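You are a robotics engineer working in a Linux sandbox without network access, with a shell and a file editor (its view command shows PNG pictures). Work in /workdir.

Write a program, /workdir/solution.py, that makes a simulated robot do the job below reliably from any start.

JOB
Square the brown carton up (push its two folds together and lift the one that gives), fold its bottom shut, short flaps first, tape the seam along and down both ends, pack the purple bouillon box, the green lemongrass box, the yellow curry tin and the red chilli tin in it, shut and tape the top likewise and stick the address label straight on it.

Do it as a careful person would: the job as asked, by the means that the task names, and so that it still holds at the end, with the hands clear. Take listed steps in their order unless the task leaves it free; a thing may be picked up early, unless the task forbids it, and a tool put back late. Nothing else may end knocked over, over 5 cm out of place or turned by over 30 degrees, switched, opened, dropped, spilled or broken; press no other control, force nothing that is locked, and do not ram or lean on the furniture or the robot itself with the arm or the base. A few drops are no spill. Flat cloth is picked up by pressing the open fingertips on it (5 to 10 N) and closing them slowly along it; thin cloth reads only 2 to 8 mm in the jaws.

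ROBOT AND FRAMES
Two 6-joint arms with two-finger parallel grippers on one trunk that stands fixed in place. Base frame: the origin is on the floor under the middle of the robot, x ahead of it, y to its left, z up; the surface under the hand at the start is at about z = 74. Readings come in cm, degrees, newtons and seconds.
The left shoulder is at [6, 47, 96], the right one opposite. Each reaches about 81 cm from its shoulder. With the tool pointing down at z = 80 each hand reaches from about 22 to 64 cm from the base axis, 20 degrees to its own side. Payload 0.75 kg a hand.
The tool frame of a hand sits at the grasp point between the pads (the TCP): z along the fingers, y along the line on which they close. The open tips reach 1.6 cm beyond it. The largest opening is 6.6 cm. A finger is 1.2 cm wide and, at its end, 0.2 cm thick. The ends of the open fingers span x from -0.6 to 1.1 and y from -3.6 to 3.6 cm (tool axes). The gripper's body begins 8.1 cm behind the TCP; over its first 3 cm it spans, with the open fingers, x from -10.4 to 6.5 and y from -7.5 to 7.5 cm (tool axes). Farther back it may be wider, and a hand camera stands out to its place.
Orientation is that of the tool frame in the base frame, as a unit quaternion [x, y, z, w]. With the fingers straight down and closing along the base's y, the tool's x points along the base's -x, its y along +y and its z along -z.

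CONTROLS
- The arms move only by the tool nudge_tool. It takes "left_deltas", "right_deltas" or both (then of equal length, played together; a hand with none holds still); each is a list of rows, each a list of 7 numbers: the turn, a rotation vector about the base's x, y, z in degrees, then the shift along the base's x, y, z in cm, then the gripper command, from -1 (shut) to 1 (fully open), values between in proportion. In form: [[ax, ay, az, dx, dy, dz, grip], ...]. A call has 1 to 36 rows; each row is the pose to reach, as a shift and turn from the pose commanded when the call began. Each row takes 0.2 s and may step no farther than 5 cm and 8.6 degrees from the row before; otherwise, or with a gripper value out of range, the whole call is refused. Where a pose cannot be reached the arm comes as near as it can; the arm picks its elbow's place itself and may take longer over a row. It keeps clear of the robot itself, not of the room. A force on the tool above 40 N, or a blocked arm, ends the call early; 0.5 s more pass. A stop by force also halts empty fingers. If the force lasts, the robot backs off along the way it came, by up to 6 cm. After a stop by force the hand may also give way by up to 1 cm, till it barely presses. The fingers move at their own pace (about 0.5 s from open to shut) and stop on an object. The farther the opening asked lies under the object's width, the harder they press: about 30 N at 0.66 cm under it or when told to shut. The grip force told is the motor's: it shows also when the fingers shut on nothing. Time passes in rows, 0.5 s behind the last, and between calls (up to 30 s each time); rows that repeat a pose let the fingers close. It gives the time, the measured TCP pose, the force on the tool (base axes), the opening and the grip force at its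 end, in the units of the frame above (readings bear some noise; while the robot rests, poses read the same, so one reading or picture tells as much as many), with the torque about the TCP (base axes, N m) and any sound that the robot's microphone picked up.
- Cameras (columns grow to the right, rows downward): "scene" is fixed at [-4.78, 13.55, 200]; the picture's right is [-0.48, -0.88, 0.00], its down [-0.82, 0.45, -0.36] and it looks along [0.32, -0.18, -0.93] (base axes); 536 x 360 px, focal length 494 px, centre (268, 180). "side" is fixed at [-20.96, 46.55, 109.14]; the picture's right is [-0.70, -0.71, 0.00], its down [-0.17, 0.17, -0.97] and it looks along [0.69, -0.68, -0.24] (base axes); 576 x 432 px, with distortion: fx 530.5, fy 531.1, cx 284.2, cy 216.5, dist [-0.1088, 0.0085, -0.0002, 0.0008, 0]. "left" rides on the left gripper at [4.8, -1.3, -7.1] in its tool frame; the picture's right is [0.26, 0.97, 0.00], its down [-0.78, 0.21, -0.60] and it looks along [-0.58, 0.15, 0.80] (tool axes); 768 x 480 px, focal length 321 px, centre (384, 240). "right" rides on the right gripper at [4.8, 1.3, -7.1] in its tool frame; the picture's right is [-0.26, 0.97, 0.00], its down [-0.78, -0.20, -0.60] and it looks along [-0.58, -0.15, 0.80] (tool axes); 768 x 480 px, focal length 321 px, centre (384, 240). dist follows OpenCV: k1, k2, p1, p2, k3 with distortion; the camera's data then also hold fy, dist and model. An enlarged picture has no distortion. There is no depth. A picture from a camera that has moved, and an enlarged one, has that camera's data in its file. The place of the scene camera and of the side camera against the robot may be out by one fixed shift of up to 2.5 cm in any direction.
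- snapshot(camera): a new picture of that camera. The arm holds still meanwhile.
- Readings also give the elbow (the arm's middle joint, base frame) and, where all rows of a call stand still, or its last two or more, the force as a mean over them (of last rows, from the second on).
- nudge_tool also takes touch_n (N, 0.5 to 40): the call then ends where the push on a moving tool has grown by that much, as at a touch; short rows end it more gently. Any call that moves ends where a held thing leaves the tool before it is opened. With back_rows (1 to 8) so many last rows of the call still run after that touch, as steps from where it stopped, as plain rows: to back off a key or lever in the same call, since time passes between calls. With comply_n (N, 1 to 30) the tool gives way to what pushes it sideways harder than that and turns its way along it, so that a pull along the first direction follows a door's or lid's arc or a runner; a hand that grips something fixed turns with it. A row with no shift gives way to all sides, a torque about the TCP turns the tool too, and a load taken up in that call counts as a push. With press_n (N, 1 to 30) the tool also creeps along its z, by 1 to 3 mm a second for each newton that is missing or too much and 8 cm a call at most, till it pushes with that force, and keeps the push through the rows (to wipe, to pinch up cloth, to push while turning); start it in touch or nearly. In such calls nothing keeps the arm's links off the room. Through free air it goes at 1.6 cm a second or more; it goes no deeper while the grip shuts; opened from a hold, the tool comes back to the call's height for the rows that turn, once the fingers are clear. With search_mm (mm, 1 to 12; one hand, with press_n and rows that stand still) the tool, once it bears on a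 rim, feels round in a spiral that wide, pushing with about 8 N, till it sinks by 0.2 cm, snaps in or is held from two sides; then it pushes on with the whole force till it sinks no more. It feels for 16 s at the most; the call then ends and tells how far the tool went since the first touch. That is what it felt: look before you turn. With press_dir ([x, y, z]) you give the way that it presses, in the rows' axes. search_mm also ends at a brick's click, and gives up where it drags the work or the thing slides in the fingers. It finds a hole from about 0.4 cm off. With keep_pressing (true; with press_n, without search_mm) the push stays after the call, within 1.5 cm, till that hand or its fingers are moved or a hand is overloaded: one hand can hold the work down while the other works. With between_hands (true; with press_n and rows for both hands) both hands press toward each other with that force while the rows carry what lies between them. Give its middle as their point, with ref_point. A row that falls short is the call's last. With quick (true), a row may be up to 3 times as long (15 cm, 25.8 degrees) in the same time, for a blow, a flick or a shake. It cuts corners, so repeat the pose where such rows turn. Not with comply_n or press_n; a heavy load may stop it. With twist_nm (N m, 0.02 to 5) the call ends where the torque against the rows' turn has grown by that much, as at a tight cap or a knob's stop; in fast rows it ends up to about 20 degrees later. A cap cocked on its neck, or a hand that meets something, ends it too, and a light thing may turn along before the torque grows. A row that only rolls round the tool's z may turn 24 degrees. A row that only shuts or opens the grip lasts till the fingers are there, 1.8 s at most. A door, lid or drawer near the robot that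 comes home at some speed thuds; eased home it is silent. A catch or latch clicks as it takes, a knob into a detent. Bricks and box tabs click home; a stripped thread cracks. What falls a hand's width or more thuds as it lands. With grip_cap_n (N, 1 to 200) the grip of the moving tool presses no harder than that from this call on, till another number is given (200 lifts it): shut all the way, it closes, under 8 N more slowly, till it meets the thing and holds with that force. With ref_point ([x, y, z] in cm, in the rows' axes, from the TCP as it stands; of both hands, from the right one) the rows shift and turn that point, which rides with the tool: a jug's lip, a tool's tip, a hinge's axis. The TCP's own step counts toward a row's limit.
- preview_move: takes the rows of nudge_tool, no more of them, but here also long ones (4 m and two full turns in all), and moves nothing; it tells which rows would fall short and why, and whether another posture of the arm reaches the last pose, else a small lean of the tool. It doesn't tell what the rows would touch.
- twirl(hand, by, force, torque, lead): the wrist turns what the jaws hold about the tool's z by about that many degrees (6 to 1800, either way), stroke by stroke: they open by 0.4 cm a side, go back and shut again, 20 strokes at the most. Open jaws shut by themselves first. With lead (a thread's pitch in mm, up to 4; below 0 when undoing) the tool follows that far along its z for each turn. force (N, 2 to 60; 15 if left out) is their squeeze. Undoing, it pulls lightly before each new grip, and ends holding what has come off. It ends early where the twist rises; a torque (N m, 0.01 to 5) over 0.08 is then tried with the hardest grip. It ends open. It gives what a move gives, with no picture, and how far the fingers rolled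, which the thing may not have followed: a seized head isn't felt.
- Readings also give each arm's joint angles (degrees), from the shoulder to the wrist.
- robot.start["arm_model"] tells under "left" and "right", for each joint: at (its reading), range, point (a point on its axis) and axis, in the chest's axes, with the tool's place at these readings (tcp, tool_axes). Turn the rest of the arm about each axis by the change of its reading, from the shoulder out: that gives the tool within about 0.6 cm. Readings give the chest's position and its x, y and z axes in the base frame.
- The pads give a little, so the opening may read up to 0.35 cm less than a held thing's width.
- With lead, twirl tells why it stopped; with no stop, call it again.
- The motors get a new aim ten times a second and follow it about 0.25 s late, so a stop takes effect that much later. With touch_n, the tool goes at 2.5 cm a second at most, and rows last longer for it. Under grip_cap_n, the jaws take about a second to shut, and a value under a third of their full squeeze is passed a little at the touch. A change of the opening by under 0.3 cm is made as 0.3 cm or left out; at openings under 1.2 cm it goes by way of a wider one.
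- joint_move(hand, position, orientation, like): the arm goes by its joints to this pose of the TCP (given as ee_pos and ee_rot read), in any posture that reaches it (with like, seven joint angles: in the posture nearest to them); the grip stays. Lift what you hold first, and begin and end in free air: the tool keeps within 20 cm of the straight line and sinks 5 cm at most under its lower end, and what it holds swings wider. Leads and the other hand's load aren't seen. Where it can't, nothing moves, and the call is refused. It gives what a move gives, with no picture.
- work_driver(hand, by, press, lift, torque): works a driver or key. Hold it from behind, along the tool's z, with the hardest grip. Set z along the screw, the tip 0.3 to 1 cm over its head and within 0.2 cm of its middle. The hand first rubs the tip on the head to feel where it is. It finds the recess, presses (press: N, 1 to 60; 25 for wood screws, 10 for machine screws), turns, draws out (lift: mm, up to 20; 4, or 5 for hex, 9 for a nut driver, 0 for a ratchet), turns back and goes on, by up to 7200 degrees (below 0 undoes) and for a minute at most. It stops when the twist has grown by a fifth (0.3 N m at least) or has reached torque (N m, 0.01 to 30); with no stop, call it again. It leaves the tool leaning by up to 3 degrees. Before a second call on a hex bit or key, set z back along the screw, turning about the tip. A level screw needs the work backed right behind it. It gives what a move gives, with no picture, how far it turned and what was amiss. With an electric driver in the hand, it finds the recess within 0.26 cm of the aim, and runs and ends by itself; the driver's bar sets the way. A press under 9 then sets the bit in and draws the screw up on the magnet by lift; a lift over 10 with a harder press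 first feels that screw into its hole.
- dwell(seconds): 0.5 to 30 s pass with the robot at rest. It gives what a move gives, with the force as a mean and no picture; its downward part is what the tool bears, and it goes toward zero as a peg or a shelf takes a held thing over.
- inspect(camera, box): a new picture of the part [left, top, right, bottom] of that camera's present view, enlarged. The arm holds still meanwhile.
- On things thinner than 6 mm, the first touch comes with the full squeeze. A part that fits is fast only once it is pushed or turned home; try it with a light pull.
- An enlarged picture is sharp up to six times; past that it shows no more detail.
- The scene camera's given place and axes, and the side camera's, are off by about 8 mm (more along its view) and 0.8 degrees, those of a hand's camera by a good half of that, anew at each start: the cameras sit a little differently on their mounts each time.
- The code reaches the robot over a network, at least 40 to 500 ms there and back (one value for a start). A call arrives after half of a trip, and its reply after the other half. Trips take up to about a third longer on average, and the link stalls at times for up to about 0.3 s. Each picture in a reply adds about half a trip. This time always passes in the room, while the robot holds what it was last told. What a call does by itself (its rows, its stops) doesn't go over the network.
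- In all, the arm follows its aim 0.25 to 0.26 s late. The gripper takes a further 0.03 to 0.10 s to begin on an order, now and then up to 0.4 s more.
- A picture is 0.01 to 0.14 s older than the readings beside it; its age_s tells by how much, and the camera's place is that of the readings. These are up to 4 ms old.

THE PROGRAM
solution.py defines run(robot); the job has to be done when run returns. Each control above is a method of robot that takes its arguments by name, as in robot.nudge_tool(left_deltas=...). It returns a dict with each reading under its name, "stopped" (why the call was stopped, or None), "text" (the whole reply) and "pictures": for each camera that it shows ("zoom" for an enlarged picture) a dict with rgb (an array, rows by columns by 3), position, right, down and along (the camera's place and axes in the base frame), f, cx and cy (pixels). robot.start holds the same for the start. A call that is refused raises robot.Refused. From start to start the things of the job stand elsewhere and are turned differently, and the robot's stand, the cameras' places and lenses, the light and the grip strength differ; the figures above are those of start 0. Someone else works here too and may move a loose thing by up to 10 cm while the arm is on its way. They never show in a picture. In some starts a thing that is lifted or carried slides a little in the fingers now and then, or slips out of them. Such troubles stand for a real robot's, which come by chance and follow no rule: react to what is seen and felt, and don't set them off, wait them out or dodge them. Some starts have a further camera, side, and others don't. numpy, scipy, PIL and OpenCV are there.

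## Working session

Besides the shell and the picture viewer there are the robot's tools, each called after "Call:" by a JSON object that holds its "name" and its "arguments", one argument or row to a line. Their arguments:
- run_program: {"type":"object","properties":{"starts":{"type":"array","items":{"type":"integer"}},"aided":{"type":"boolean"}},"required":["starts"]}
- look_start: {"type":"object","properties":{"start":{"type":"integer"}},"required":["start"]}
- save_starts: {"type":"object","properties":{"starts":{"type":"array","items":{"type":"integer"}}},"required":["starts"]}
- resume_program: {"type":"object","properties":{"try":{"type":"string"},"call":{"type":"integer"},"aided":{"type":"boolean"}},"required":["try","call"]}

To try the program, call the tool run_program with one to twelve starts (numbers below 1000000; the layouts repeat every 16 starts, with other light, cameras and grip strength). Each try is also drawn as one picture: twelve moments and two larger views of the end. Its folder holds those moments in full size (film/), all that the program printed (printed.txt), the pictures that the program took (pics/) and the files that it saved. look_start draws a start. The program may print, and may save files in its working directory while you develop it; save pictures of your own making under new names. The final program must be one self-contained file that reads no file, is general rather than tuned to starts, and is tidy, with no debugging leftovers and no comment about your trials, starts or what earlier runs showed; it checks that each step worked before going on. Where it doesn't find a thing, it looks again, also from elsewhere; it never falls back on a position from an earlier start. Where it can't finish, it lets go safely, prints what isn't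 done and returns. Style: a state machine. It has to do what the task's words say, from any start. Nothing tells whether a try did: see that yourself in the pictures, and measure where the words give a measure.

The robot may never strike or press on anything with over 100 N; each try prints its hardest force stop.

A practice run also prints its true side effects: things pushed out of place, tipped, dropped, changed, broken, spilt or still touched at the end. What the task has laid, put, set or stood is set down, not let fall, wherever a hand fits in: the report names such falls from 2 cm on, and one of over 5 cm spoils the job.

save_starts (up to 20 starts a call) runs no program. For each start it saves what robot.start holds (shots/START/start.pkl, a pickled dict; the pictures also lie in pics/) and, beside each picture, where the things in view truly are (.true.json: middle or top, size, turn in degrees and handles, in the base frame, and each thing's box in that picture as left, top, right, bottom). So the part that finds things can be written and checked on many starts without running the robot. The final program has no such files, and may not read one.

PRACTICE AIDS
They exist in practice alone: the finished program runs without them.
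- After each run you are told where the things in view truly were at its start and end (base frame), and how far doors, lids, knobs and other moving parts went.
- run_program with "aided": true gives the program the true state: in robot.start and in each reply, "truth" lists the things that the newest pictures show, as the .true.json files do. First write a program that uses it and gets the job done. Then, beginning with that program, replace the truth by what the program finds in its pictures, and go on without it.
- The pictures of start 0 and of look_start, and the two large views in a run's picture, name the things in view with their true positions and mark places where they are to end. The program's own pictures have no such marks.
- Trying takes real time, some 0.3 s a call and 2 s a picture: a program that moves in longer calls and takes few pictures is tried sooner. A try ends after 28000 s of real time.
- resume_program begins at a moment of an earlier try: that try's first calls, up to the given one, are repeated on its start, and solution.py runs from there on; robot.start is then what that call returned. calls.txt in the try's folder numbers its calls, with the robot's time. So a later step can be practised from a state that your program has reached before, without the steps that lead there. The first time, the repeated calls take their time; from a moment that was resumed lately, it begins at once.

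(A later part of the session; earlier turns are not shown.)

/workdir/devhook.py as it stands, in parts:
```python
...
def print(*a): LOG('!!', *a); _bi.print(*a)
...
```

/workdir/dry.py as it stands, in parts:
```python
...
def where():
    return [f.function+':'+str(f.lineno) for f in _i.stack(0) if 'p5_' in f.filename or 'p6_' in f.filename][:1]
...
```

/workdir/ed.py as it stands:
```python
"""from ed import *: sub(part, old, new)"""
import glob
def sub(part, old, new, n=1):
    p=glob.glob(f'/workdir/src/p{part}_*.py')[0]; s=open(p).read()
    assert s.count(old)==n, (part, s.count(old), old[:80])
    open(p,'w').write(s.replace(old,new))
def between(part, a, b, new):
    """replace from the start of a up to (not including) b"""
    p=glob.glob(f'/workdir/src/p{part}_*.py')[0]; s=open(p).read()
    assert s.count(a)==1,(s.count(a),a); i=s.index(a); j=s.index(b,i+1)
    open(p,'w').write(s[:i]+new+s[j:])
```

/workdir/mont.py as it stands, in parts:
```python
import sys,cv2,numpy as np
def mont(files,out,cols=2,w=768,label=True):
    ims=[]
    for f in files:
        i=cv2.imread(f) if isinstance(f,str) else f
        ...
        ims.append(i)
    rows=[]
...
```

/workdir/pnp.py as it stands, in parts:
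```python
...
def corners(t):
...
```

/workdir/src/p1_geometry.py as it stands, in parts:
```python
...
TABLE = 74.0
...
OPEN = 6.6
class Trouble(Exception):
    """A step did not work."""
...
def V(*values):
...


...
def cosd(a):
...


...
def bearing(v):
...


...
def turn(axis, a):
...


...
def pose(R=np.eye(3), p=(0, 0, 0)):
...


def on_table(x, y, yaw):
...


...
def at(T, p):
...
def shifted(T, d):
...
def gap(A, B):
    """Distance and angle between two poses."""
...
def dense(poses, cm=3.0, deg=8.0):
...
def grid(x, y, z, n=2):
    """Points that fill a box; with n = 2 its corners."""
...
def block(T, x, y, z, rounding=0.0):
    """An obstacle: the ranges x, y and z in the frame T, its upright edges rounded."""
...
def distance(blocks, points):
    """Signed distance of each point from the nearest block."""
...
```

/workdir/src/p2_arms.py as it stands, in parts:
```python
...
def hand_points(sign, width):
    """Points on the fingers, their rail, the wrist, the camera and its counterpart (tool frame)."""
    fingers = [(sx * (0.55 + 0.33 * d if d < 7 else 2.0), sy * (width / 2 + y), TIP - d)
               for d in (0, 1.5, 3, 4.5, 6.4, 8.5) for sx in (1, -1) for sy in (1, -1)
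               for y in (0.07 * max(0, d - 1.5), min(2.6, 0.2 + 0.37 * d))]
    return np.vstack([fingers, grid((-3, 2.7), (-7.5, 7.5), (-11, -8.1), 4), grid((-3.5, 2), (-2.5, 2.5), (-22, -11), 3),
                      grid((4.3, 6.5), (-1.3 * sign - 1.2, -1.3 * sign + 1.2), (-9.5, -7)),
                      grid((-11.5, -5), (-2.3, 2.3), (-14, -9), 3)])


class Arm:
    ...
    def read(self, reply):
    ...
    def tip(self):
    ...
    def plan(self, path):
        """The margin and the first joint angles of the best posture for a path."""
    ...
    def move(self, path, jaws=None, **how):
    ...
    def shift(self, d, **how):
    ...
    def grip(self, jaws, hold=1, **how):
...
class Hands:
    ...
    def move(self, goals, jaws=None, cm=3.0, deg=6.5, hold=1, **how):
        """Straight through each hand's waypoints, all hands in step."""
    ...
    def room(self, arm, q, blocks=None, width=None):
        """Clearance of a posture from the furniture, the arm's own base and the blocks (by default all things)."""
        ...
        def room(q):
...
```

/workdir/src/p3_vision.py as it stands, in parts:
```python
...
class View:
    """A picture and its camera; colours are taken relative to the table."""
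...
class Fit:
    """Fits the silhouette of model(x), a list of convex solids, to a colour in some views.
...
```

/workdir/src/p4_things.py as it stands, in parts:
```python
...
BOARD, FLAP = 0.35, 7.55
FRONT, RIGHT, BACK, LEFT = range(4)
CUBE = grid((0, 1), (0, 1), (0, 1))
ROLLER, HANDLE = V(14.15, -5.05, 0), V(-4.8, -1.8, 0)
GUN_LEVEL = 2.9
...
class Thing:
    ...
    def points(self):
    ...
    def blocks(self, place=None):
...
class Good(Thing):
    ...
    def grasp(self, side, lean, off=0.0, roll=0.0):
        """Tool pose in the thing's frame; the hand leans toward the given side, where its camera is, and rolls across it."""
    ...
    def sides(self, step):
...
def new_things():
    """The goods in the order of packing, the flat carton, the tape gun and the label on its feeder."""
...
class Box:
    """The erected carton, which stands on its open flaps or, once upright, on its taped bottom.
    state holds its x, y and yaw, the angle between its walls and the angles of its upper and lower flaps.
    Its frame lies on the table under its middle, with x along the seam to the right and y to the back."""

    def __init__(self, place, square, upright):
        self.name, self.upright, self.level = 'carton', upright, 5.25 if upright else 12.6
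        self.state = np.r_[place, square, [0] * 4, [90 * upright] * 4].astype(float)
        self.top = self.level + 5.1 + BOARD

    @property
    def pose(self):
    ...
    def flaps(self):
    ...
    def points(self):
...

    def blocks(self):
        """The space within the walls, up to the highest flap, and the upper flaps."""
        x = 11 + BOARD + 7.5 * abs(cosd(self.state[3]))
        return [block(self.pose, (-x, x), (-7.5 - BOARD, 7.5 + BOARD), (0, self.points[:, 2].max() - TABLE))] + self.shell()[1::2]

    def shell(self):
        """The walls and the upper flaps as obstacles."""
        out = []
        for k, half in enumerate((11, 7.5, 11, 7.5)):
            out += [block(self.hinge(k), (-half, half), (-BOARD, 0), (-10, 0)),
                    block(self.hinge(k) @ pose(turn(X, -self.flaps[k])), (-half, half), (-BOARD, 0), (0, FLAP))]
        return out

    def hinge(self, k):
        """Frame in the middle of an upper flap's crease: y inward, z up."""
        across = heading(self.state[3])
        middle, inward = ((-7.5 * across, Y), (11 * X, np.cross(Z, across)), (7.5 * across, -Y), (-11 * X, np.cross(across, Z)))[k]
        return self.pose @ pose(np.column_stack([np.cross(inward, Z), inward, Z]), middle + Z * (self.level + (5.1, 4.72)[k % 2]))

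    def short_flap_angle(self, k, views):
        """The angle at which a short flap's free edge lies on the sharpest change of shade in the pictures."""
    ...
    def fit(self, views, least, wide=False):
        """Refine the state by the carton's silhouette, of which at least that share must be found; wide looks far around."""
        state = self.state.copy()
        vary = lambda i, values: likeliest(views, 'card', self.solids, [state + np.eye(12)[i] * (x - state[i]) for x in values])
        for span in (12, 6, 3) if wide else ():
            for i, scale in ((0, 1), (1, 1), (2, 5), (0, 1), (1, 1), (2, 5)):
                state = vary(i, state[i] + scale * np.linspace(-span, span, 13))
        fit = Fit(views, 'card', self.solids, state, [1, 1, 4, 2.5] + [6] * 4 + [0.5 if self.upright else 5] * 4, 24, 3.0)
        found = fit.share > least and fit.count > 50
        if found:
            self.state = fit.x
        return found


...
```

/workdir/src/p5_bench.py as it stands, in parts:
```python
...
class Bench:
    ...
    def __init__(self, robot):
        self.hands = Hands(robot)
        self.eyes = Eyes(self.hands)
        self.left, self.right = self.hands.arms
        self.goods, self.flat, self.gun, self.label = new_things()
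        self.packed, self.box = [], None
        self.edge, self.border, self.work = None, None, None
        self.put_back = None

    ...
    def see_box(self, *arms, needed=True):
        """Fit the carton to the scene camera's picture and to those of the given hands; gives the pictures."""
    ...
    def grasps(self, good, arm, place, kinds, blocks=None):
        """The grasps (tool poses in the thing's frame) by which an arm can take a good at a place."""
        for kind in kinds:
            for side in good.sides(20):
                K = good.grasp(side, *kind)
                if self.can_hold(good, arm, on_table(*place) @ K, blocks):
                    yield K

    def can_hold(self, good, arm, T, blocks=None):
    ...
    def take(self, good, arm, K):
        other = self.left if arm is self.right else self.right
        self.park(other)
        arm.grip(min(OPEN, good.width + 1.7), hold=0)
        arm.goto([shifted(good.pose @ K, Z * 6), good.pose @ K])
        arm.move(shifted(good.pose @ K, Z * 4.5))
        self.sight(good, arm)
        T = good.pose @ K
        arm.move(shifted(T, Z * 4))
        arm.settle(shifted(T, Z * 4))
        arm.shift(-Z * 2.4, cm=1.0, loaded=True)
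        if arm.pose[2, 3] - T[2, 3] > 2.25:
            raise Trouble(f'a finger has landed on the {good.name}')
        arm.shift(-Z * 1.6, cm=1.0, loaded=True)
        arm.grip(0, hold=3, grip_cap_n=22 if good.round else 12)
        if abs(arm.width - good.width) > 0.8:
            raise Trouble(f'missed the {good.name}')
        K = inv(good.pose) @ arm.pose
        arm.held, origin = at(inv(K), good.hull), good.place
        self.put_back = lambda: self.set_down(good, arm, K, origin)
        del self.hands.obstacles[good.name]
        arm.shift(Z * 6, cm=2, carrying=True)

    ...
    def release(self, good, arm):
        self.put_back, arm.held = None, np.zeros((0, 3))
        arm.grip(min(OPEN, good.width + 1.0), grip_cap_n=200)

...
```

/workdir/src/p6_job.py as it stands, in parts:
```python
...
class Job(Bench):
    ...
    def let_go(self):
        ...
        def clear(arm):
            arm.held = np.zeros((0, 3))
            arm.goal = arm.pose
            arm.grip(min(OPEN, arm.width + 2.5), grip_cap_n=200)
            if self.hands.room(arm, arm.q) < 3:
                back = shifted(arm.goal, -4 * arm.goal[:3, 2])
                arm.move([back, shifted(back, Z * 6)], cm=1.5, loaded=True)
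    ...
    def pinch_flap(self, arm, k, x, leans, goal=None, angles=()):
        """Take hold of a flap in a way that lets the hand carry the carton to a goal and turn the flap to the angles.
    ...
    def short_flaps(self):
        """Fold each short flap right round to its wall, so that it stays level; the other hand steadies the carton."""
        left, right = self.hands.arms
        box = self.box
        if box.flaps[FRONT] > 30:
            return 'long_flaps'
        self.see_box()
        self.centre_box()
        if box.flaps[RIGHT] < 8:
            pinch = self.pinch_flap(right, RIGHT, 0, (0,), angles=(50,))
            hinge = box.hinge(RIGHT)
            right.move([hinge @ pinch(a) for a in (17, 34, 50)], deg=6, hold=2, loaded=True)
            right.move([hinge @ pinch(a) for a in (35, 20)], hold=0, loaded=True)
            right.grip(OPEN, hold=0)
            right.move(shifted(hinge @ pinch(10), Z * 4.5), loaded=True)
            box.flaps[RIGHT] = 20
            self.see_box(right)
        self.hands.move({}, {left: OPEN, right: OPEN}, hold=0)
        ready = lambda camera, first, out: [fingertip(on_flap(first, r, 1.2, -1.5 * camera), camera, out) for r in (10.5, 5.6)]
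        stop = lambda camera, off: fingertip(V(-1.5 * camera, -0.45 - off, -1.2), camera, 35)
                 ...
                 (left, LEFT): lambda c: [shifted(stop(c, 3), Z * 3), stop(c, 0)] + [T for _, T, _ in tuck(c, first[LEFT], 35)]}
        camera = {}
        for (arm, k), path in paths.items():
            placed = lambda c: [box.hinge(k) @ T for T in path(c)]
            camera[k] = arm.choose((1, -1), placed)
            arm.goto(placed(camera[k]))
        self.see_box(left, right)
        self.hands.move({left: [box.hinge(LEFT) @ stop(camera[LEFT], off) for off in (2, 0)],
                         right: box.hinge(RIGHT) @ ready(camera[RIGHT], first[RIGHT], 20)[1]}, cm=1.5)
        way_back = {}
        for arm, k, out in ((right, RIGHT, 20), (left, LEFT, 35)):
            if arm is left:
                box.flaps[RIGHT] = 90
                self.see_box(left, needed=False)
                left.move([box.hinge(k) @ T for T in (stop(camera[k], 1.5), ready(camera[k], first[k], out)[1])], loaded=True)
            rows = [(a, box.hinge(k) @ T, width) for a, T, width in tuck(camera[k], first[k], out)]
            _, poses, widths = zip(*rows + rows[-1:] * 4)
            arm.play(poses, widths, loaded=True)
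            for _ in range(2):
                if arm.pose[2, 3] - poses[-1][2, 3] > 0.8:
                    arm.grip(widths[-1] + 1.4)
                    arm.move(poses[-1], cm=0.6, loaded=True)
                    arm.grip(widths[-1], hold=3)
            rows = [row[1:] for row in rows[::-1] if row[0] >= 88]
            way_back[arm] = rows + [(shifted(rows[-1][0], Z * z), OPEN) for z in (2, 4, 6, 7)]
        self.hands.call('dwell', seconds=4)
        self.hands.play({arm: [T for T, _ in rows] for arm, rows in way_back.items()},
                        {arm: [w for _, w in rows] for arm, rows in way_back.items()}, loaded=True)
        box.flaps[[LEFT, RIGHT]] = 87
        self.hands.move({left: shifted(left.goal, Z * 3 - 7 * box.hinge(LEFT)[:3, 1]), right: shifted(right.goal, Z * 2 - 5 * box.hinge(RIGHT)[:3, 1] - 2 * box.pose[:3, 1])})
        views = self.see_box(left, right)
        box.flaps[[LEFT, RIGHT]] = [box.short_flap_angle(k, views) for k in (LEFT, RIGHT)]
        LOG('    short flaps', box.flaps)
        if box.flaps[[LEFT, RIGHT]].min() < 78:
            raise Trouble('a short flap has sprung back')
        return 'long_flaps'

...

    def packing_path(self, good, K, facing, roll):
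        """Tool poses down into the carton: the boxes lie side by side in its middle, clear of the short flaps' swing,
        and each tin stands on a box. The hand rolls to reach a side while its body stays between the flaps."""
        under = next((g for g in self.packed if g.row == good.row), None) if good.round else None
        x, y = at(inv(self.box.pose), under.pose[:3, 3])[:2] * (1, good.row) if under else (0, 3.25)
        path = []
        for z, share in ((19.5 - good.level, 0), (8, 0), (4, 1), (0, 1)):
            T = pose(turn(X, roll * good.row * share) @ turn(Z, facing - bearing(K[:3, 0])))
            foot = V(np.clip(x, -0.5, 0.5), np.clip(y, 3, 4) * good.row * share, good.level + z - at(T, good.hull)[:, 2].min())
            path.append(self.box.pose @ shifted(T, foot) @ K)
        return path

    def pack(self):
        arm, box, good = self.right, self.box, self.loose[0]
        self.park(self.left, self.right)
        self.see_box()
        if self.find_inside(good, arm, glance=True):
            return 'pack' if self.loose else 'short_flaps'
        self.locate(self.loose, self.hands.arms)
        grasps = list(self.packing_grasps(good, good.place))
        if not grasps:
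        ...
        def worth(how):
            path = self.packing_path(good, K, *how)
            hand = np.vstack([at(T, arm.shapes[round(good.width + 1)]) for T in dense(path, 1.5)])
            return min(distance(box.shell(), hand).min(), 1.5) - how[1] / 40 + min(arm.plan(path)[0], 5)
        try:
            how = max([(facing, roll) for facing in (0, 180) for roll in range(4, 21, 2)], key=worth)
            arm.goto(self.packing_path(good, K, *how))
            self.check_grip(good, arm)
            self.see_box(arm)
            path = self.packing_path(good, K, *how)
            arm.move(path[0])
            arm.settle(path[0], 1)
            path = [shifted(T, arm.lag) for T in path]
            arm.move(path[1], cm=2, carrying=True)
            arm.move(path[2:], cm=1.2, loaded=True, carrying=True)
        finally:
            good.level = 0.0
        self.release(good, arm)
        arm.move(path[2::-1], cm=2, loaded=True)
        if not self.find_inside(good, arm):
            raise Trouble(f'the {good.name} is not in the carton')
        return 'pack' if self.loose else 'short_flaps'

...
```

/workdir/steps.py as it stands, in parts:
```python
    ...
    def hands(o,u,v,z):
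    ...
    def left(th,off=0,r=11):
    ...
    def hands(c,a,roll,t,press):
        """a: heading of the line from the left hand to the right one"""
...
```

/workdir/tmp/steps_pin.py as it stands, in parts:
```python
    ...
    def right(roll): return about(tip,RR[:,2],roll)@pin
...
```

```bash
cd /workdir && sed -n 150,163p src/p1_geometry.py; cat > tmp/pk.py <<'EOF'
from lib import *
import itertools
goods=new_things()[0]
class A: sign=-1
def shell(box):
    out=[]
    for k,half in enumerate((11,7.5,11,7.5)):
        out+=[block(box.hinge(k),(-half,half),(-9,0),(-10,0)),block(box.hinge(k)@pose(turn(X,-box.flaps[k])),(-half,half),(-9,0),(0,FLAP))]
    return out
def path(box,good,K,facing,roll,pitch,v,level):
    out=[]
    for z,share in ((19.5-level,0),(8,0),(4,1),(0,1)):
        T=pose(turn(X,roll*good.row*share)@turn(Z,facing)@turn(Y,-pitch)@turn(Z,-bearing(K[:3,0])))
        foot=V(0,v*good.row*share,level+z-at(T,good.hull)[:,2].min())
        out.append(box.pose@shifted(T,foot)@K)
    return out
if __name__=='__main__':
  for flare in (-25,-33):
    box=Box((0,0,0),90,True); box.flaps[[FRONT,BACK]]=flare
    for good,level,vs,kinds in ((goods[1],0.7,(3.25,2.9),[(8,0.7),(0,2),(14,0)]),(goods[0],0.7,(3.25,),[(8,0.7)]),(goods[2],3.9,(3.25,3.7),[(30,0),(18,0)]),(goods[3],4.1,(3.8,),[(18,0)])):
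        for v in vs:
            for kind in kinds:
                K=good.grasp(0,*kind); row=[]
                for roll in range(4,23,2):
                    P=path(box,good,K,0,roll,0,v,level); H=hand_points(-1,good.width+0.7)
                    d=np.array([distance(shell(box),at(T,H)) for T in dense(P,1)])
                    d0=min(distance(box.shell(),at(T,H)).min() for T in dense(P,1.5))
                    row.append(f'{d.min():.1f}({d0:.1f})')
                print(flare,good.colour,v,kind,' '.join(row))
EOF
python3 tmp/pk.py 2>&1 || PYTHONPATH=. python3 tmp/pk.py
```

```text
def block(T, x, y, z, rounding=0.0):
    """An obstacle: the ranges x, y and z in the frame T, its upright edges rounded."""
    ranges = np.array([x, y, z], float)
    return inv(T @ pose(p=ranges.mean(1))), np.diff(ranges)[:, 0] / 2 - (rounding, rounding, 0), rounding


def distance(blocks, points):
    """Signed distance of each point from the nearest block."""
    signed = lambda a, b: np.hypot(np.maximum(a, 0), np.maximum(b, 0)) + np.minimum(np.maximum(a, b), 0)
    out = np.full(len(points), 99.0)
    for T, half, rounding in blocks:
        x, y, z = (np.abs(at(T, points)) - half).T
        out = np.minimum(out, signed(signed(x, y) - rounding, z))
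    return out
-25 green 3.25 (8, 0.7) -1.8(-0.2) -1.3(-0.1) -0.9(-0.2) -0.4(-0.1) 0.1(0.1) 0.5(0.5) 0.3(0.3) -0.0(-0.0) -0.4(-0.2) -0.8(-0.2)
-25 green 3.25 (0, 2) -1.6(-0.2) -1.1(-0.1) -0.6(-0.1) -0.1(-0.1) 0.4(0.4) 0.7(0.7) 0.4(0.4) 0.0(0.0) -0.4(-0.1) -0.8(-0.2)
-25 green 3.25 (14, 0) -1.8(-0.1) -1.6(-0.2) -1.1(-0.1) -0.7(-0.1) -0.2(-0.1) 0.2(0.2) 0.4(0.4) -0.0(-0.0) -0.4(-0.1) -0.8(-0.2)
-25 green 2.9 (8, 0.7) -1.5(-0.2) -1.0(-0.2) -0.6(-0.1) -0.1(-0.1) 0.4(0.4) 0.4(0.4) 0.0(0.0) -0.3(-0.2) -0.7(-0.2) -1.1(-0.1)
-25 green 2.9 (0, 2) -1.3(-0.1) -0.8(-0.1) -0.3(-0.1) 0.2(0.2) 0.7(0.7) 0.4(0.4) 0.0(0.0) -0.3(-0.2) -0.7(-0.2) -1.1(-0.1)
-25 green 2.9 (14, 0) -1.5(-0.1) -1.3(-0.1) -0.8(-0.1) -0.4(-0.1) 0.1(0.1) 0.4(0.4) 0.0(0.0) -0.3(-0.2) -0.7(-0.2) -1.1(-0.2)
-25 purple 3.25 (8, 0.7) -1.9(-0.2) -1.4(-0.2) -1.0(-0.2) -0.5(-0.2) -0.0(-0.0) 0.4(0.4) 0.4(0.4) -0.0(-0.0) -0.4(-0.1) -0.7(-0.2)
-25 yellow 3.25 (30, 0) -1.3(-0.2) -0.9(-0.2) -0.5(-0.2) -0.2(-0.2) -0.2(-0.2) -0.2(-0.2) -0.2(-0.2) -0.2(-0.2) -0.2(-0.2) -0.2(-0.2)
-25 yellow 3.25 (18, 0) -0.7(-0.1) -0.2(-0.2) 0.2(0.2) 0.4(0.4) 0.6(0.6) 0.8(0.8) 1.0(1.0) 1.1(1.1) 0.8(0.8) 0.4(0.4)
-25 yellow 3.7 (30, 0) -1.7(-0.2) -1.3(-0.2) -0.9(-0.2) -0.5(-0.2) -0.2(-0.2) -0.2(-0.2) -0.2(-0.2) -0.2(-0.2) -0.2(-0.2) -0.2(-0.2)
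-25 yellow 3.7 (18, 0) -1.1(-0.2) -0.6(-0.2) -0.3(-0.2) -0.1(-0.1) 0.1(0.1) 0.4(0.4) 0.6(0.6) 0.9(0.9) 1.1(1.1) 0.8(0.8)
-25 red 3.8 (18, 0) -1.2(-0.2) -0.7(-0.2) -0.3(-0.1) 0.1(0.1) 0.3(0.3) 0.5(0.5) 0.7(0.7) 0.9(0.9) 1.2(1.2) 1.0(1.0)
-33 green 3.25 (8, 0.7) -1.5(-0.2) -1.0(-0.1) -0.5(-0.2) -0.1(-0.1) 0.4(0.4) 0.7(0.7) 0.3(0.3) -0.0(-0.0) -0.4(-0.2) -0.7(-0.2)
-33 green 3.25 (0, 2) -1.2(-0.1) -0.7(-0.1) -0.2(-0.1) 0.3(0.3) 0.7(0.7) 0.7(0.7) 0.4(0.4) 0.0(0.0) -0.3(-0.1) -0.6(-0.2)
-33 green 3.25 (14, 0) -1.8(-0.1) -1.3(-0.2) -0.8(-0.1) -0.4(-0.1) 0.1(0.1) 0.5(0.5) 0.4(0.4) -0.0(-0.0) -0.3(-0.1) -0.7(-0.2)
-33 green 2.9 (8, 0.7) -1.2(-0.2) -0.7(-0.1) -0.2(-0.1) 0.2(0.2) 0.7(0.7) 0.4(0.4) 0.0(0.0) -0.3(-0.2) -0.6(-0.2) -1.0(-0.2)
-33 green 2.9 (0, 2) -0.9(-0.2) -0.4(0.1) 0.1(0.1) 0.6(0.6) 0.9(0.9) 0.4(0.4) 0.0(0.0) -0.3(-0.2) -0.6(-0.1) -0.9(-0.1)
-33 green 2.9 (14, 0) -1.5(-0.1) -1.0(-0.2) -0.6(-0.1) -0.1(-0.1) 0.4(0.4) 0.4(0.4) 0.0(0.0) -0.3(-0.2) -0.6(-0.1) -1.0(-0.2)
-33 purple 3.25 (8, 0.7) -1.6(-0.2) -1.1(-0.2) -0.6(-0.2) -0.2(-0.2) 0.3(0.3) 0.6(0.6) 0.4(0.4) 0.0(0.0) -0.3(-0.1) -0.7(-0.2)
-33 yellow 3.25 (30, 0) -0.8(-0.2) -0.4(-0.2) -0.3(-0.2) -0.2(-0.2) -0.2(-0.2) -0.2(-0.2) -0.2(-0.2) -0.2(-0.2) -0.2(-0.2) -0.2(-0.2)
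-33 yellow 3.25 (18, 0) -0.3(-0.1) -0.0(-0.0) 0.2(0.2) 0.4(0.4) 0.6(0.6) 0.8(0.8) 1.0(1.0) 1.2(1.2) 0.9(0.9) 0.5(0.5)
-33 yellow 3.7 (30, 0) -1.2(-0.2) -0.8(-0.2) -0.6(-0.2) -0.4(-0.2) -0.2(-0.2) -0.2(-0.2) -0.2(-0.2) -0.2(-0.2) -0.2(-0.2) -0.2(-0.2)
-33 yellow 3.7 (18, 0) -0.7(-0.2) -0.5(-0.1) -0.3(-0.1) -0.1(-0.1) 0.1(0.1) 0.4(0.4) 0.6(0.6) 0.9(0.9) 1.1(1.1) 0.9(0.9)
-33 red 3.8 (18, 0) -0.6(-0.1) -0.3(-0.1) -0.1(-0.1) 0.1(0.1) 0.3(0.3) 0.5(0.5) 0.7(0.7) 0.9(0.9) 1.2(1.2) 1.0(1.0)
```

```bash
cd /workdir && sed -n '548,565p;700,722p' runs/100_start46/log.txt | cut -c1-170; grep -h "fit.*yellow" runs/100_start46/log.txt | tail -3; python3 mont.py 3 520 $(ls runs/100_start46/f40*_trouble_{scene,right}.jpg runs/100_start46/f52*_trouble_{scene,left}.jpg runs/100_start46/f54*_trouble_scene.jpg); sed -n 140,148p src/p1_geometry.py
```

```text
396 704s confirm:1041<pack:1862 inspe scene
    fit 396_092 red share 0.91 n 51 x[55.3 20. 0. ] sd 0.07 | tin [54.8, 19.6, 75.8] -161.0 t0
397 709s take:1132<pack:1868 nudge R1 tip[33.4 -69.3 105.3] lag[0.1 -0.1 -0.1] a0 F[1 -0 -0] w6.56
398 712s take:1133<pack:1868 joint R0 tip[53.6 -9.4 116.9] q[38 14 67 3 42 11]
399 714s take:1133<pack:1868 joint R0 tip[30.4 11.7 79.7] q[67 61 37 2 69 -9]
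400 715s take:1134<pack:1868 nudge R2 tip[31 11.7 78.7] lag[-0.2 0.3 0.4] a1 F[-4 -9 1] w6.56
401 715s sight:1057<pack:1868 snaps right
    fit 401_093 purple share 0.97 n 67 x[30.7 11.6 74.4] sd 0.11 | box [30.5, 11.7, 75.6] -105.0 t0
402 717s take:1137<pack:1868 nudge R2 tip[30.5 11.3 77.9] lag[0.2 0.3 0.8] a1 F[8 17 -3] w6.56
403 718s take:1138<pack:1868 nudge R2 tip[30.6 11.6 78.5] lag[0.3 0.2 0.9] a1 F[-4 -9 -2] w6.56
404 720s take:1138<pack:1868 nudge R2 tip[30.8 11.8 78.9] lag[0.2 0.1 0.6] a0 F[-4 -11 -0] w6.56
405 722s take:1139<pack:1868 nudge R4 tip[30.8 11.7 77.2] lag[0.2 0.2 -0 ] a0 F[0 0 3] w6.56
    pack:1868 take:1141
406 722s inspe scene
407 722s snaps left
408 722s snaps right
      truth front[45.5 -9.9 79.2] yaw -50.0 tilt 90 f-25 l-0 sq87
!! pack: a finger has landed on the purple bouillon box
511 878s confirm:1041<pack:1862 inspe scene
    fit 511_116 red share 0.91 n 51 x[55.3 20. 0. ] sd 0.07 | tin [54.8, 19.6, 75.8] -161.0 t0
512 884s take:1132<pack:1865 nudge L1 tip[32.4 69.6 104.5] lag[0.1 0.1 -0.1] a0 F[-0 -0 -2] w6.56
513 886s take:1133<pack:1865 joint L0 tip[51.1 52.3 110.4] q[-4 -1 85 -6 68 -8]
514 889s take:1133<pack:1865 joint L0 tip[49.7 5 80.3] q[44 51 57 -1 59 4]
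515 890s take:1134<pack:1865 nudge L2 tip[50.3 4.9 79.5] lag[0.1 -0.1 0.3] a1 F[-9 8 1] w6.56
516 890s sight:1057<pack:1865 snaps left
    fit 516_117 yellow share 0.83 n 43 x[50. 5.2 -0. ] sd 0.07 | tin [49.9, 4.5, 75.9] 96.0 t0
517 892s take:1137<pack:1865 nudge L2 tip[49.7 5.5 79 ] lag[0.3 -0.3 0.3] a1 F[11 -10 -2] w6.56
518 893s take:1138<pack:1865 nudge L2 tip[50 5.2 79.5] lag[0.2 -0.3 0.1] a0 F[-8 8 1] w6.56
519 894s take:1138<pack:1865 nudge L2 tip[49.9 5.3 79.2] lag[0.2 -0.4 0.2] a1 F[-6 6 1] w6.56
520 896s take:1139<pack:1865 nudge L4 tip[49.9 5 77.1] lag[0.3 -0.1 -0.1] a0 F[-1 0 5] w6.56
521 898s take:1142<pack:1865 nudge L3 tip[49.4 4.6 75.6] lag[0.7 0.3 -0.2] a0 F[-2 -0 6] w6.56
522 900s take:1143<pack:1865 nudge L4 tip[49.8 5 75.3] lag[0.4 -0.1 0 ] a0 F[-3 2 7] w5.00
523 902s take:1150<pack:1865 nudge L4 tip[50 5.1 81.4] lag[0.2 -0.2 -0 ] a0 F[0 1 -5] w5.00
524 904s set_down:1164<pack:1865 joint L0 tip[41.2 17.3 86 ] q[37 26 89 8 64 2] STOP stopped (left hand): the held thing left the tool; the commanded pose is now the meas
    pack:1865 bring_in_reach:1191 move_good:1174 set_down:1164 goto:379 travel:372 swing:367
525 904s inspe scene
526 904s snaps left
527 904s snaps right
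      truth front[45.7 -9.7 79.2] yaw -50.0 tilt 90 f-25 l-0 sq87
!! pack: stopped (left hand): the held thing left the tool; the commanded pose is now the measured one
!! while letting go: lost the yellow curry tin
    fit 635_143 yellow share 0.58 n 30 x[32.8 20.6 0. ] sd 0.11 | tin [32.6, 20.8, 76.5] 23.0 t88
    fit 639_144 yellow share 0.36 n 19 x[32.4 20.6 0. ] sd 0.17 | tin [32.6, 20.8, 76.5] 23.0 t88
    fit 640_145 yellow share 0.36 n 27 x[32.6 20.5 -0. ] sd 0.15 | tin [32.6, 20.8, 76.5] 23.0 t88
def grid(x, y, z, n=2):
    """Points that fill a box; with n = 2 its corners."""
    return np.stack(np.meshgrid(*[np.linspace(*r, n) for r in (x, y, z)]), -1).reshape(-1, 3)


def drum(x, y, radius, z):
    """Corners of an upright cylinder."""
    return np.array([heading(a) * radius + (x, y, h) for a in range(0, 360, 20) for h in z])
```

View /workdir/tmp/m.png

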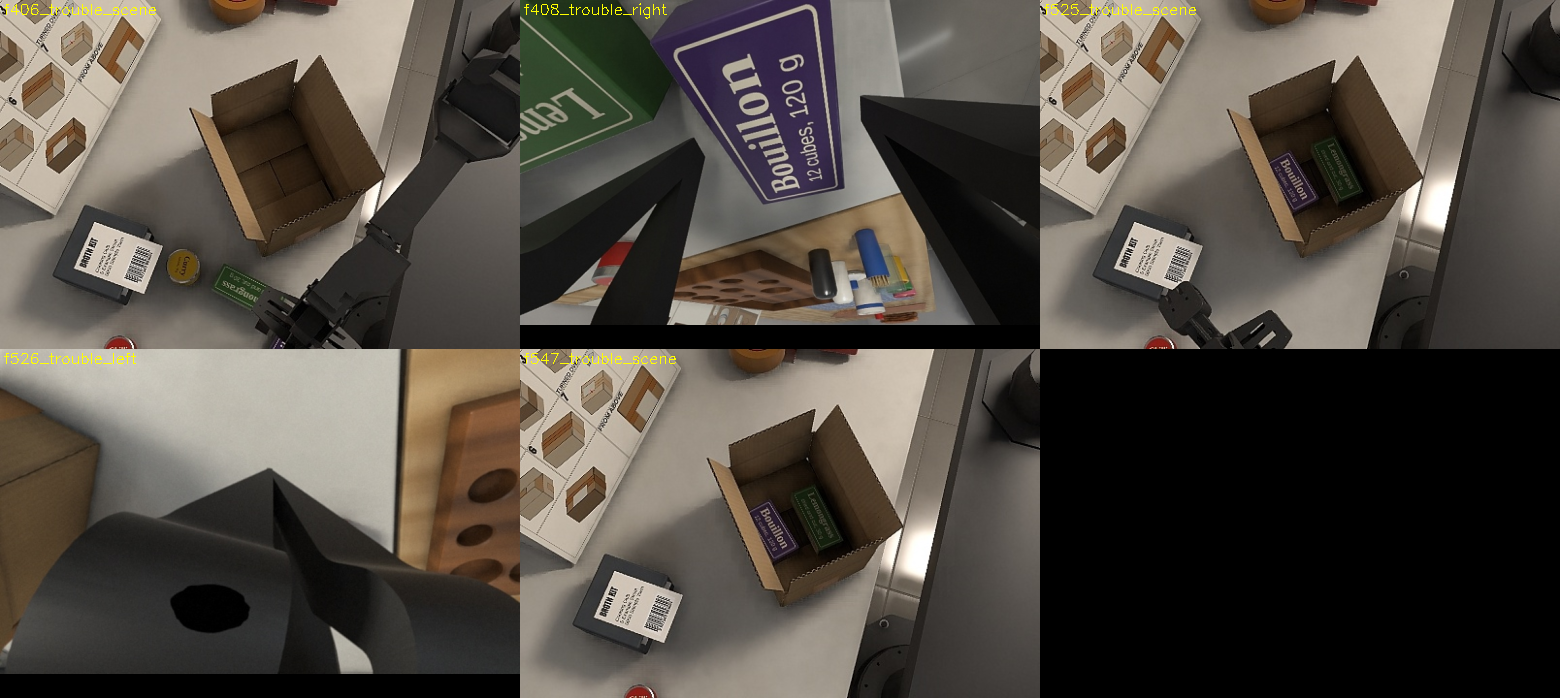

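```bash
cd /workdir && python3 - <<'EOF'
from ed import *
sub(1,'''    """Points that fill a box; with n = 2 its corners."""
    return np.stack(np.meshgrid(*[np.linspace(*r, n) for r in (x, y, z)]), -1).reshape(-1, 3)''',
'''    """Points that fill a box, n along each axis; with n = 2 its corners."""
    return np.stack(np.meshgrid(*[np.linspace(*r, k) for r, k in zip((x, y, z), np.resize(n, 3))]), -1).reshape(-1, 3)''')
sub(2,"grid((-3, 2.7), (-7.5, 7.5), (-11, -8.1), 4), grid((-3.5, 2), (-2.5, 2.5), (-22, -11), 3),",
"grid((-3, 2.7), (-7.5, 7.5), (-11, -8.1), (3, 8, 2)), grid((-3.5, 2), (-2.5, 2.5), (-22, -11), (2, 2, 5)),")
sub(2,"grid((-11.5, -5), (-2.3, 2.3), (-14, -9), 3)])","grid((-11.5, -5), (-2.3, 2.3), (-14, -9), (4, 3, 2))])")
between(4,"    def blocks(self):\n        \"\"\"The space within the walls","    def hinge(self, k):",'''    def blocks(self):
        """The space within the walls, up to the highest flap, and the upper flaps."""
        x = 11 + BOARD + 7.5 * abs(cosd(self.state[3]))
        return [block(self.pose, (-x, x), (-7.5 - BOARD, 7.5 + BOARD), (0, self.points[:, 2].max() - TABLE))] + [
            block(self.hinge(k) @ pose(turn(X, -self.flaps[k])), (-half, half), (-BOARD, 3 * (self.flaps[k] < 10)), (0, FLAP))
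            for k, half in enumerate(HALVES)]

    def room_inside(self, points):
        """Clearance from the inner faces of the upper flaps and, with a margin as the hand could land on their rim, of the walls."""
        walls = [block(self.hinge(k), (-half, half), (-9, 0), (-10, 0)) for k, half in enumerate(HALVES)]
        flaps = [block(self.hinge(k) @ pose(turn(X, -self.flaps[k])), (-half, half), (-9, 0), (0, FLAP)) for k, half in enumerate(HALVES)]
        return min(distance(walls, points).min() - 0.6, distance(flaps, points).min())

''')
sub(4,"FRONT, RIGHT, BACK, LEFT = range(4)\n","FRONT, RIGHT, BACK, LEFT = range(4)\nHALVES = 11, 7.5, 11, 7.5\n")
sub(4,"""        fit = Fit(views, 'card', self.solids, state, [1, 1, 4, 2.5] + [6] * 4 + [0.5 if self.upright else 5] * 4, 24, 3.0)
        found = fit.share > least and fit.count > 50
        if found:
            self.state = fit.x
""","""        free = np.array([k not in self.unbent for k in range(-4, 8)])
        spread = np.r_[1, 1, 4, 2.5, [6] * 4, [0.5 if self.upright else 5] * 4]
        fit = Fit(views, 'card', self.solids, state, np.where(free, spread, 0.01), 24, 3.0)
        found = fit.share > least and fit.count > 50
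        if found:
            self.state = fit.x
""")
sub(4,"""        self.top = self.level + 5.1 + BOARD
""","""        self.top, self.unbent = self.level + 5.1 + BOARD, {LEFT, RIGHT}
""")
sub(4,"""    Its frame lies on the table under its middle,""","""    unbent names the upper short flaps that have not been touched, and so are known to stand straight.
    Its frame lies on the table under its middle,""")
# take
sub(5,"""        arm.shift(-Z * 2.4, cm=1.0, loaded=True)
        if arm.pose[2, 3] - T[2, 3] > 2.25:
            raise Trouble(f'a finger has landed on the {good.name}')
        arm.shift(-Z * 1.6, cm=1.0, loaded=True)
        arm.grip(0, hold=3, grip_cap_n=22 if good.round else 12)
        if abs(arm.width - good.width) > 0.8:
            raise Trouble(f'missed the {good.name}')
""","""        self.failed.append((arm, T))
        for z in (1.3, 0):
            lag = arm.lag[2]
            arm.shift(Z * (T[2, 3] + z - arm.pose[2, 3]), cm=1.0, loaded=True)
            if arm.lag[2] < min(lag, 0) - 0.75 and arm.pose[2, 3] - T[2, 3] > 1:
                raise Trouble(f'the hand has met something over the {good.name}')
        arm.grip(0, hold=3, grip_cap_n=22 if good.round else 12)
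        if abs(arm.width - good.width) > 0.8:
            raise Trouble(f'missed the {good.name}')
        self.failed.clear()
""")
sub(5,"""        self.packed, self.box = [], None
""","""        self.packed, self.failed, self.box = [], [], None
""")
sub(5,"""        \"\"\"The grasps (tool poses in the thing's frame) by which an arm can take a good at a place.\"\"\"
        for kind in kinds:
            for side in good.sides(20):
                K = good.grasp(side, *kind)
                if self.can_hold(good, arm, on_table(*place) @ K, blocks):
                    yield K
""","""        \"\"\"The grasps (tool poses in the thing's frame) by which an arm can take a good at a place, but none that has failed twice.\"\"\"
        for kind in kinds:
            for side in good.sides(20):
                K = good.grasp(side, *kind)
                T = on_table(*place) @ K
                if sum(a is arm and (gap(T, F) < (1.5, 30)).all() for a, F in self.failed) < 2 and self.can_hold(good, arm, T, blocks):
                    yield K
""")
sub(5,"arm.grip(min(OPEN, good.width + 1.0), grip_cap_n=200)","arm.grip(min(OPEN, good.width + 0.8), grip_cap_n=200)")
# packing
between(6,"    def packing_path(self, good, K, facing, roll):","    def pack(self):",'''    def packing_path(self, good, K, facing, roll):
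        """Tool poses down into the carton: the boxes lie side by side in its middle, clear of the short flaps' swing,
        and each tin stands on a box. The hand rolls to reach a side while its body stays between the flaps."""
        pitch = min(0, 15 - np.degrees(np.arccos(-K[2, 2])))
        path = []
        for z, share in ((19.5 - good.level, 0), (8, 0), (4, 1), (0, 1)):
            T = pose(turn(X, roll * good.row * share) @ turn(Z, facing) @ turn(Y, pitch) @ turn(Z, -bearing(K[:3, 0])))
            foot = V(0, (3.7 if good.round else 3.25) * good.row * share, good.level + z - at(T, good.hull)[:, 2].min())
            path.append(self.box.pose @ shifted(T, foot) @ K)
        return path

''')
sub(6,"""            return min(distance(box.shell(), hand).min(), 1.5) - how[1] / 40 + min(arm.plan(path)[0], 5)
        try:
            how = max([(facing, roll) for facing in (0, 180) for roll in range(4, 21, 2)], key=worth)
""","""            return box.room_inside(hand) - how[1] / 50 + min(arm.plan(path)[0], 5)
        try:
            how = max([(facing, roll) for facing in (0, 180) for roll in range(8, 21, 2)], key=worth)
""")
sub(6,"""            arm.move(path[2:], cm=1.2, loaded=True, carrying=True)
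        finally:""","""            arm.move(path[2:], cm=1.2, loaded=True, carrying=True)
            if arm.lag[2] < -1:
                path[2:] = [shifted(T, box.pose[:3, 1] * 0.7 * good.row) for T in path[2:]]
                arm.move(path[2:], cm=1.2, loaded=True, carrying=True)
        finally:""")
sub(6,"""            if self.hands.room(arm, arm.q) < 3:
""","""            if self.hands.room(arm, arm.q) < 3 or arm.tip[2] < TABLE + 15:
""")
sub(6,"""        if box.flaps[RIGHT] < 8:
            pinch = self.pinch_flap(right, RIGHT, 0, (0,), angles=(50,))
            hinge = box.hinge(RIGHT)
""","""        if RIGHT in box.unbent:
            pinch = self.pinch_flap(right, RIGHT, 0, (0,), angles=(50,))
            hinge = box.hinge(RIGHT)
            box.unbent.remove(RIGHT)
""")
sub(6,"""ready(camera[RIGHT], first[RIGHT], 20)[1]}, cm=1.5)
        way_back = {}
""","""ready(camera[RIGHT], first[RIGHT], 20)[1]}, cm=1.5)
        if right.lag[2] < -1.2:
            box.flaps[RIGHT] = 0
            raise Trouble('a finger has landed on the right flap')
        way_back = {}
""")
sub(6,"""                self.see_box(left, needed=False)
                left.move([box.hinge(k) @ T""","""                self.see_box(left, needed=False)
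                box.unbent.clear()
                left.move([box.hinge(k) @ T""")
EOF
cat tmp/bx.py | head -30; cat > tmp/sf.py <<'EOF'
from lib import *
def load(f):
    d=pickle.load(open(f,'rb')); views=[]
    for v in d['views']:
        C=v['camera']; p=dict(rgb=cv2.imdecode(v['png'],1),f=v['f'],cx=v['centre'][0]+.5,cy=v['centre'][1]+.5,right=C[:3,0],down=C[:3,1],along=C[:3,2],position=C[:3,3])
        w=View(p,v['white']); w.name=v['name']; views.append(w)
    b=Box((0,0,0),90,d['upright']); b.state=d['state'].copy(); return d,b,views
if __name__=='__main__':
  for log in sorted(glob.glob('runs/100_*/log.txt')+glob.glob('runs/093_*/log.txt')):
    L=open(log).read().split('\n')
    for i,l in enumerate(L):
        if l.startswith('    short flaps'):
            n=[x for x in L[i-4:i] if x.startswith('    fit')][-1].split()[1][:3]; f=log.replace('log.txt',f'box_{n}.pkl')
            if not os.path.exists(f): continue
            d,b,views=load(f); half='top' if d['upright'] else 'bottom'
            t={k.split()[2][0]:round(v['now']) for k,v in d['truth'].items() if 'now' in v and half in k}
            print(f[5:],l[16:50],t,[[b.short_flap_angle(k,[v]) for v in views] for k in (RIGHT,LEFT)])
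EOF
PYTHONPATH=. python3 tmp/sf.py
```

```text
from lib import *
def load(p):
    d=pickle.load(open(p,'rb')); vs=[]
    for v in d['views']:
        C=v['camera']; pic=dict(rgb=cv2.imdecode(v['png'],1),f=v['f'],cx=v['centre'][0]+.5,cy=v['centre'][1]+.5,right=C[:3,0],down=C[:3,1],along=C[:3,2],position=C[:3,3])
        vs.append(View(pic,v['white']))
    t=d['truth']; c=t.get('brown carton'); mid=None
    if c:
        mid=V(*c['centre'][:2])+7.68*heading(c['yaw']+90)[:2]*(-1 if d['upright'] else 1)
        if 'brown carton back wall' in t: mid=(V(*c['centre'])+t['brown carton back wall']['centre'])[:2]/2
    d['mid'],d['yaw'],d['vs']=mid,c and c['yaw'],vs
    return dTraceback (most recent call last):
  File "/workdir/tmp/sf.py", line 1, in <module>
    from lib import *
  File "/workdir/lib.py", line 3, in <module>
    for _f in sorted(glob.glob('/workdir/src/p*.py')): exec(compile(open(_f).read(),_f,'exec'),globals())
                                                       ~~~~^^^^^^^^^^^^^^^^^^^^^^^^^^^^^^^^^^^^^^^^^^^^^^
  File "/workdir/src/p1_geometry.py", line 7, in <module>
    import cv2
ModuleNotFoundError: No module named 'cv2'
```

```bash
cd /workdir && PYTHONPATH=.:$PYTHONPATH python3 tmp/sf.py
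```

```text
093_start32/box_246.pkl [-2.4 95.  -6.5 92. ] {'r': 95, 'l': 94, 'f': -1, 'b': -9} [[17, 59, 98], [71, 95, 92]]
093_start32/box_644.pkl [-23.9 101.  -24.4  89. ] {'r': 95, 'l': 91, 'b': -24, 'f': -26} [[83, -10, 101], [65, 8, 92]]
093_start34/box_180.pkl [ -2.6 101.   -5.3 101. ] {'r': 98, 'l': 98, 'f': 0, 'b': -9} [[23, 62, 32], [101, 98, 98]]
093_start35/box_212.pkl [ -2.1 104.   -6.9 101. ] {'r': 98, 'l': 98, 'f': -2, 'b': -9} [[26, 68, 14], [101, 101, -10]]
093_start36/box_189.pkl [ -2.6 104.   -5.6 104. ] {'r': 100, 'l': 99, 'f': -1, 'b': -8} [[89, 65, 32], [101, 104, 59]]
093_start36/box_558.pkl [-27.3  83.  -25.   92. ] {'r': 93, 'l': 90, 'b': -27, 'f': -26} [[83, -10, 47], [56, 11, 89]]
093_start38/box_176.pkl [ -4.5 104.   -3.8  95. ] {'r': 101, 'l': 101, 'f': 0, 'b': -10} [[92, 62, 41], [104, 101, 95]]
093_start38/box_567.pkl [-29.2  92.  -20.8  89. ] {'r': 96, 'l': 92, 'b': -26, 'f': -25} [[86, -10, 47], [56, 89, 92]]
093_start39/box_349.pkl [-2.9 98.  -2.7 92. ] {'r': 96, 'l': 88, 'f': -1, 'b': -4} [[95, 65, 98], [95, 92, 89]]
093_start39/box_845.pkl [-24.3  86.  -25.4  92. ] {'r': 93, 'l': 88, 'b': -26, 'f': -26} [[107, -10, 83], [101, 92, 92]]
100_start33/box_221.pkl [ -1.7 101.   -5.8  98. ] {'r': 98, 'l': 98, 'f': -1, 'b': -7} [[92, 59, 101], [98, 101, 95]]
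100_start40/box_158.pkl [ -2.6  98.   -4.6 101. ] {'r': 98, 'l': 98, 'f': 0, 'b': -9} [[95, 62, 23], [62, 101, 98]]
100_start41/box_184.pkl [ -0.7 101.   -8.1 101. ] {'r': 99, 'l': 98, 'f': -1, 'b': -9} [[107, 65, 104], [107, 101, 98]]
100_start41/box_585.pkl [-24.4 101.  -25.   95. ] {'r': 95, 'l': 92, 'b': -25, 'f': -26} [[107, -10, 47], [83, 2, 95]]
100_start42/box_177.pkl [  0.4 104.   -6.2 101. ] {'r': 99, 'l': 99, 'f': -1, 'b': -9} [[17, 65, 104], [95, 101, -10]]
100_start42/box_715.pkl [-25.2  95.  -25.8  65. ] {'r': 96, 'l': 63, 'b': -26, 'f': -25} [[80, -10, 95], [107, 26, 107]]
100_start42/box_750.pkl [-24.9  98.  -26.2 107. ] {'r': 96, 'l': 63, 'b': -26, 'f': -25} [[80, -10, 98], [107, 62, 107]]
100_start42/box_813.pkl [ -8.2  92.  -10.2  65. ] {'r': 96, 'l': 64, 'b': -6, 'f': -12} [[83, -10, 92], [56, 26, 65]]
100_start42/box_849.pkl [-8.6 95.  -9.9 65. ] {'r': 96, 'l': 64, 'b': -6, 'f': -12} [[80, -10, 95], [107, -1, 98]]
100_start42/box_885.pkl [-8.5 95.  -9.9 65. ] {'r': 96, 'l': 64, 'b': -6, 'f': -12} [[80, -10, 41], [107, 2, 101]]
100_start44/box_227.pkl [ -2.5 101.   -4.6 101. ] {'r': 98, 'l': 98, 'f': -1, 'b': -7} [[104, 101, 101], [104, 101, 101]]
100_start46/box_219.pkl [-3.1 95.  -8.9 95. ] {'r': 98, 'l': 98, 'f': -1, 'b': -11} [[89, 95, 29], [101, 95, 95]]
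100_start47/box_162.pkl [  2.3 101.   -7.7  98. ] {'r': 99, 'l': 98, 'f': 0, 'b': -7} [[89, 65, 104], [107, 98, 95]]
```

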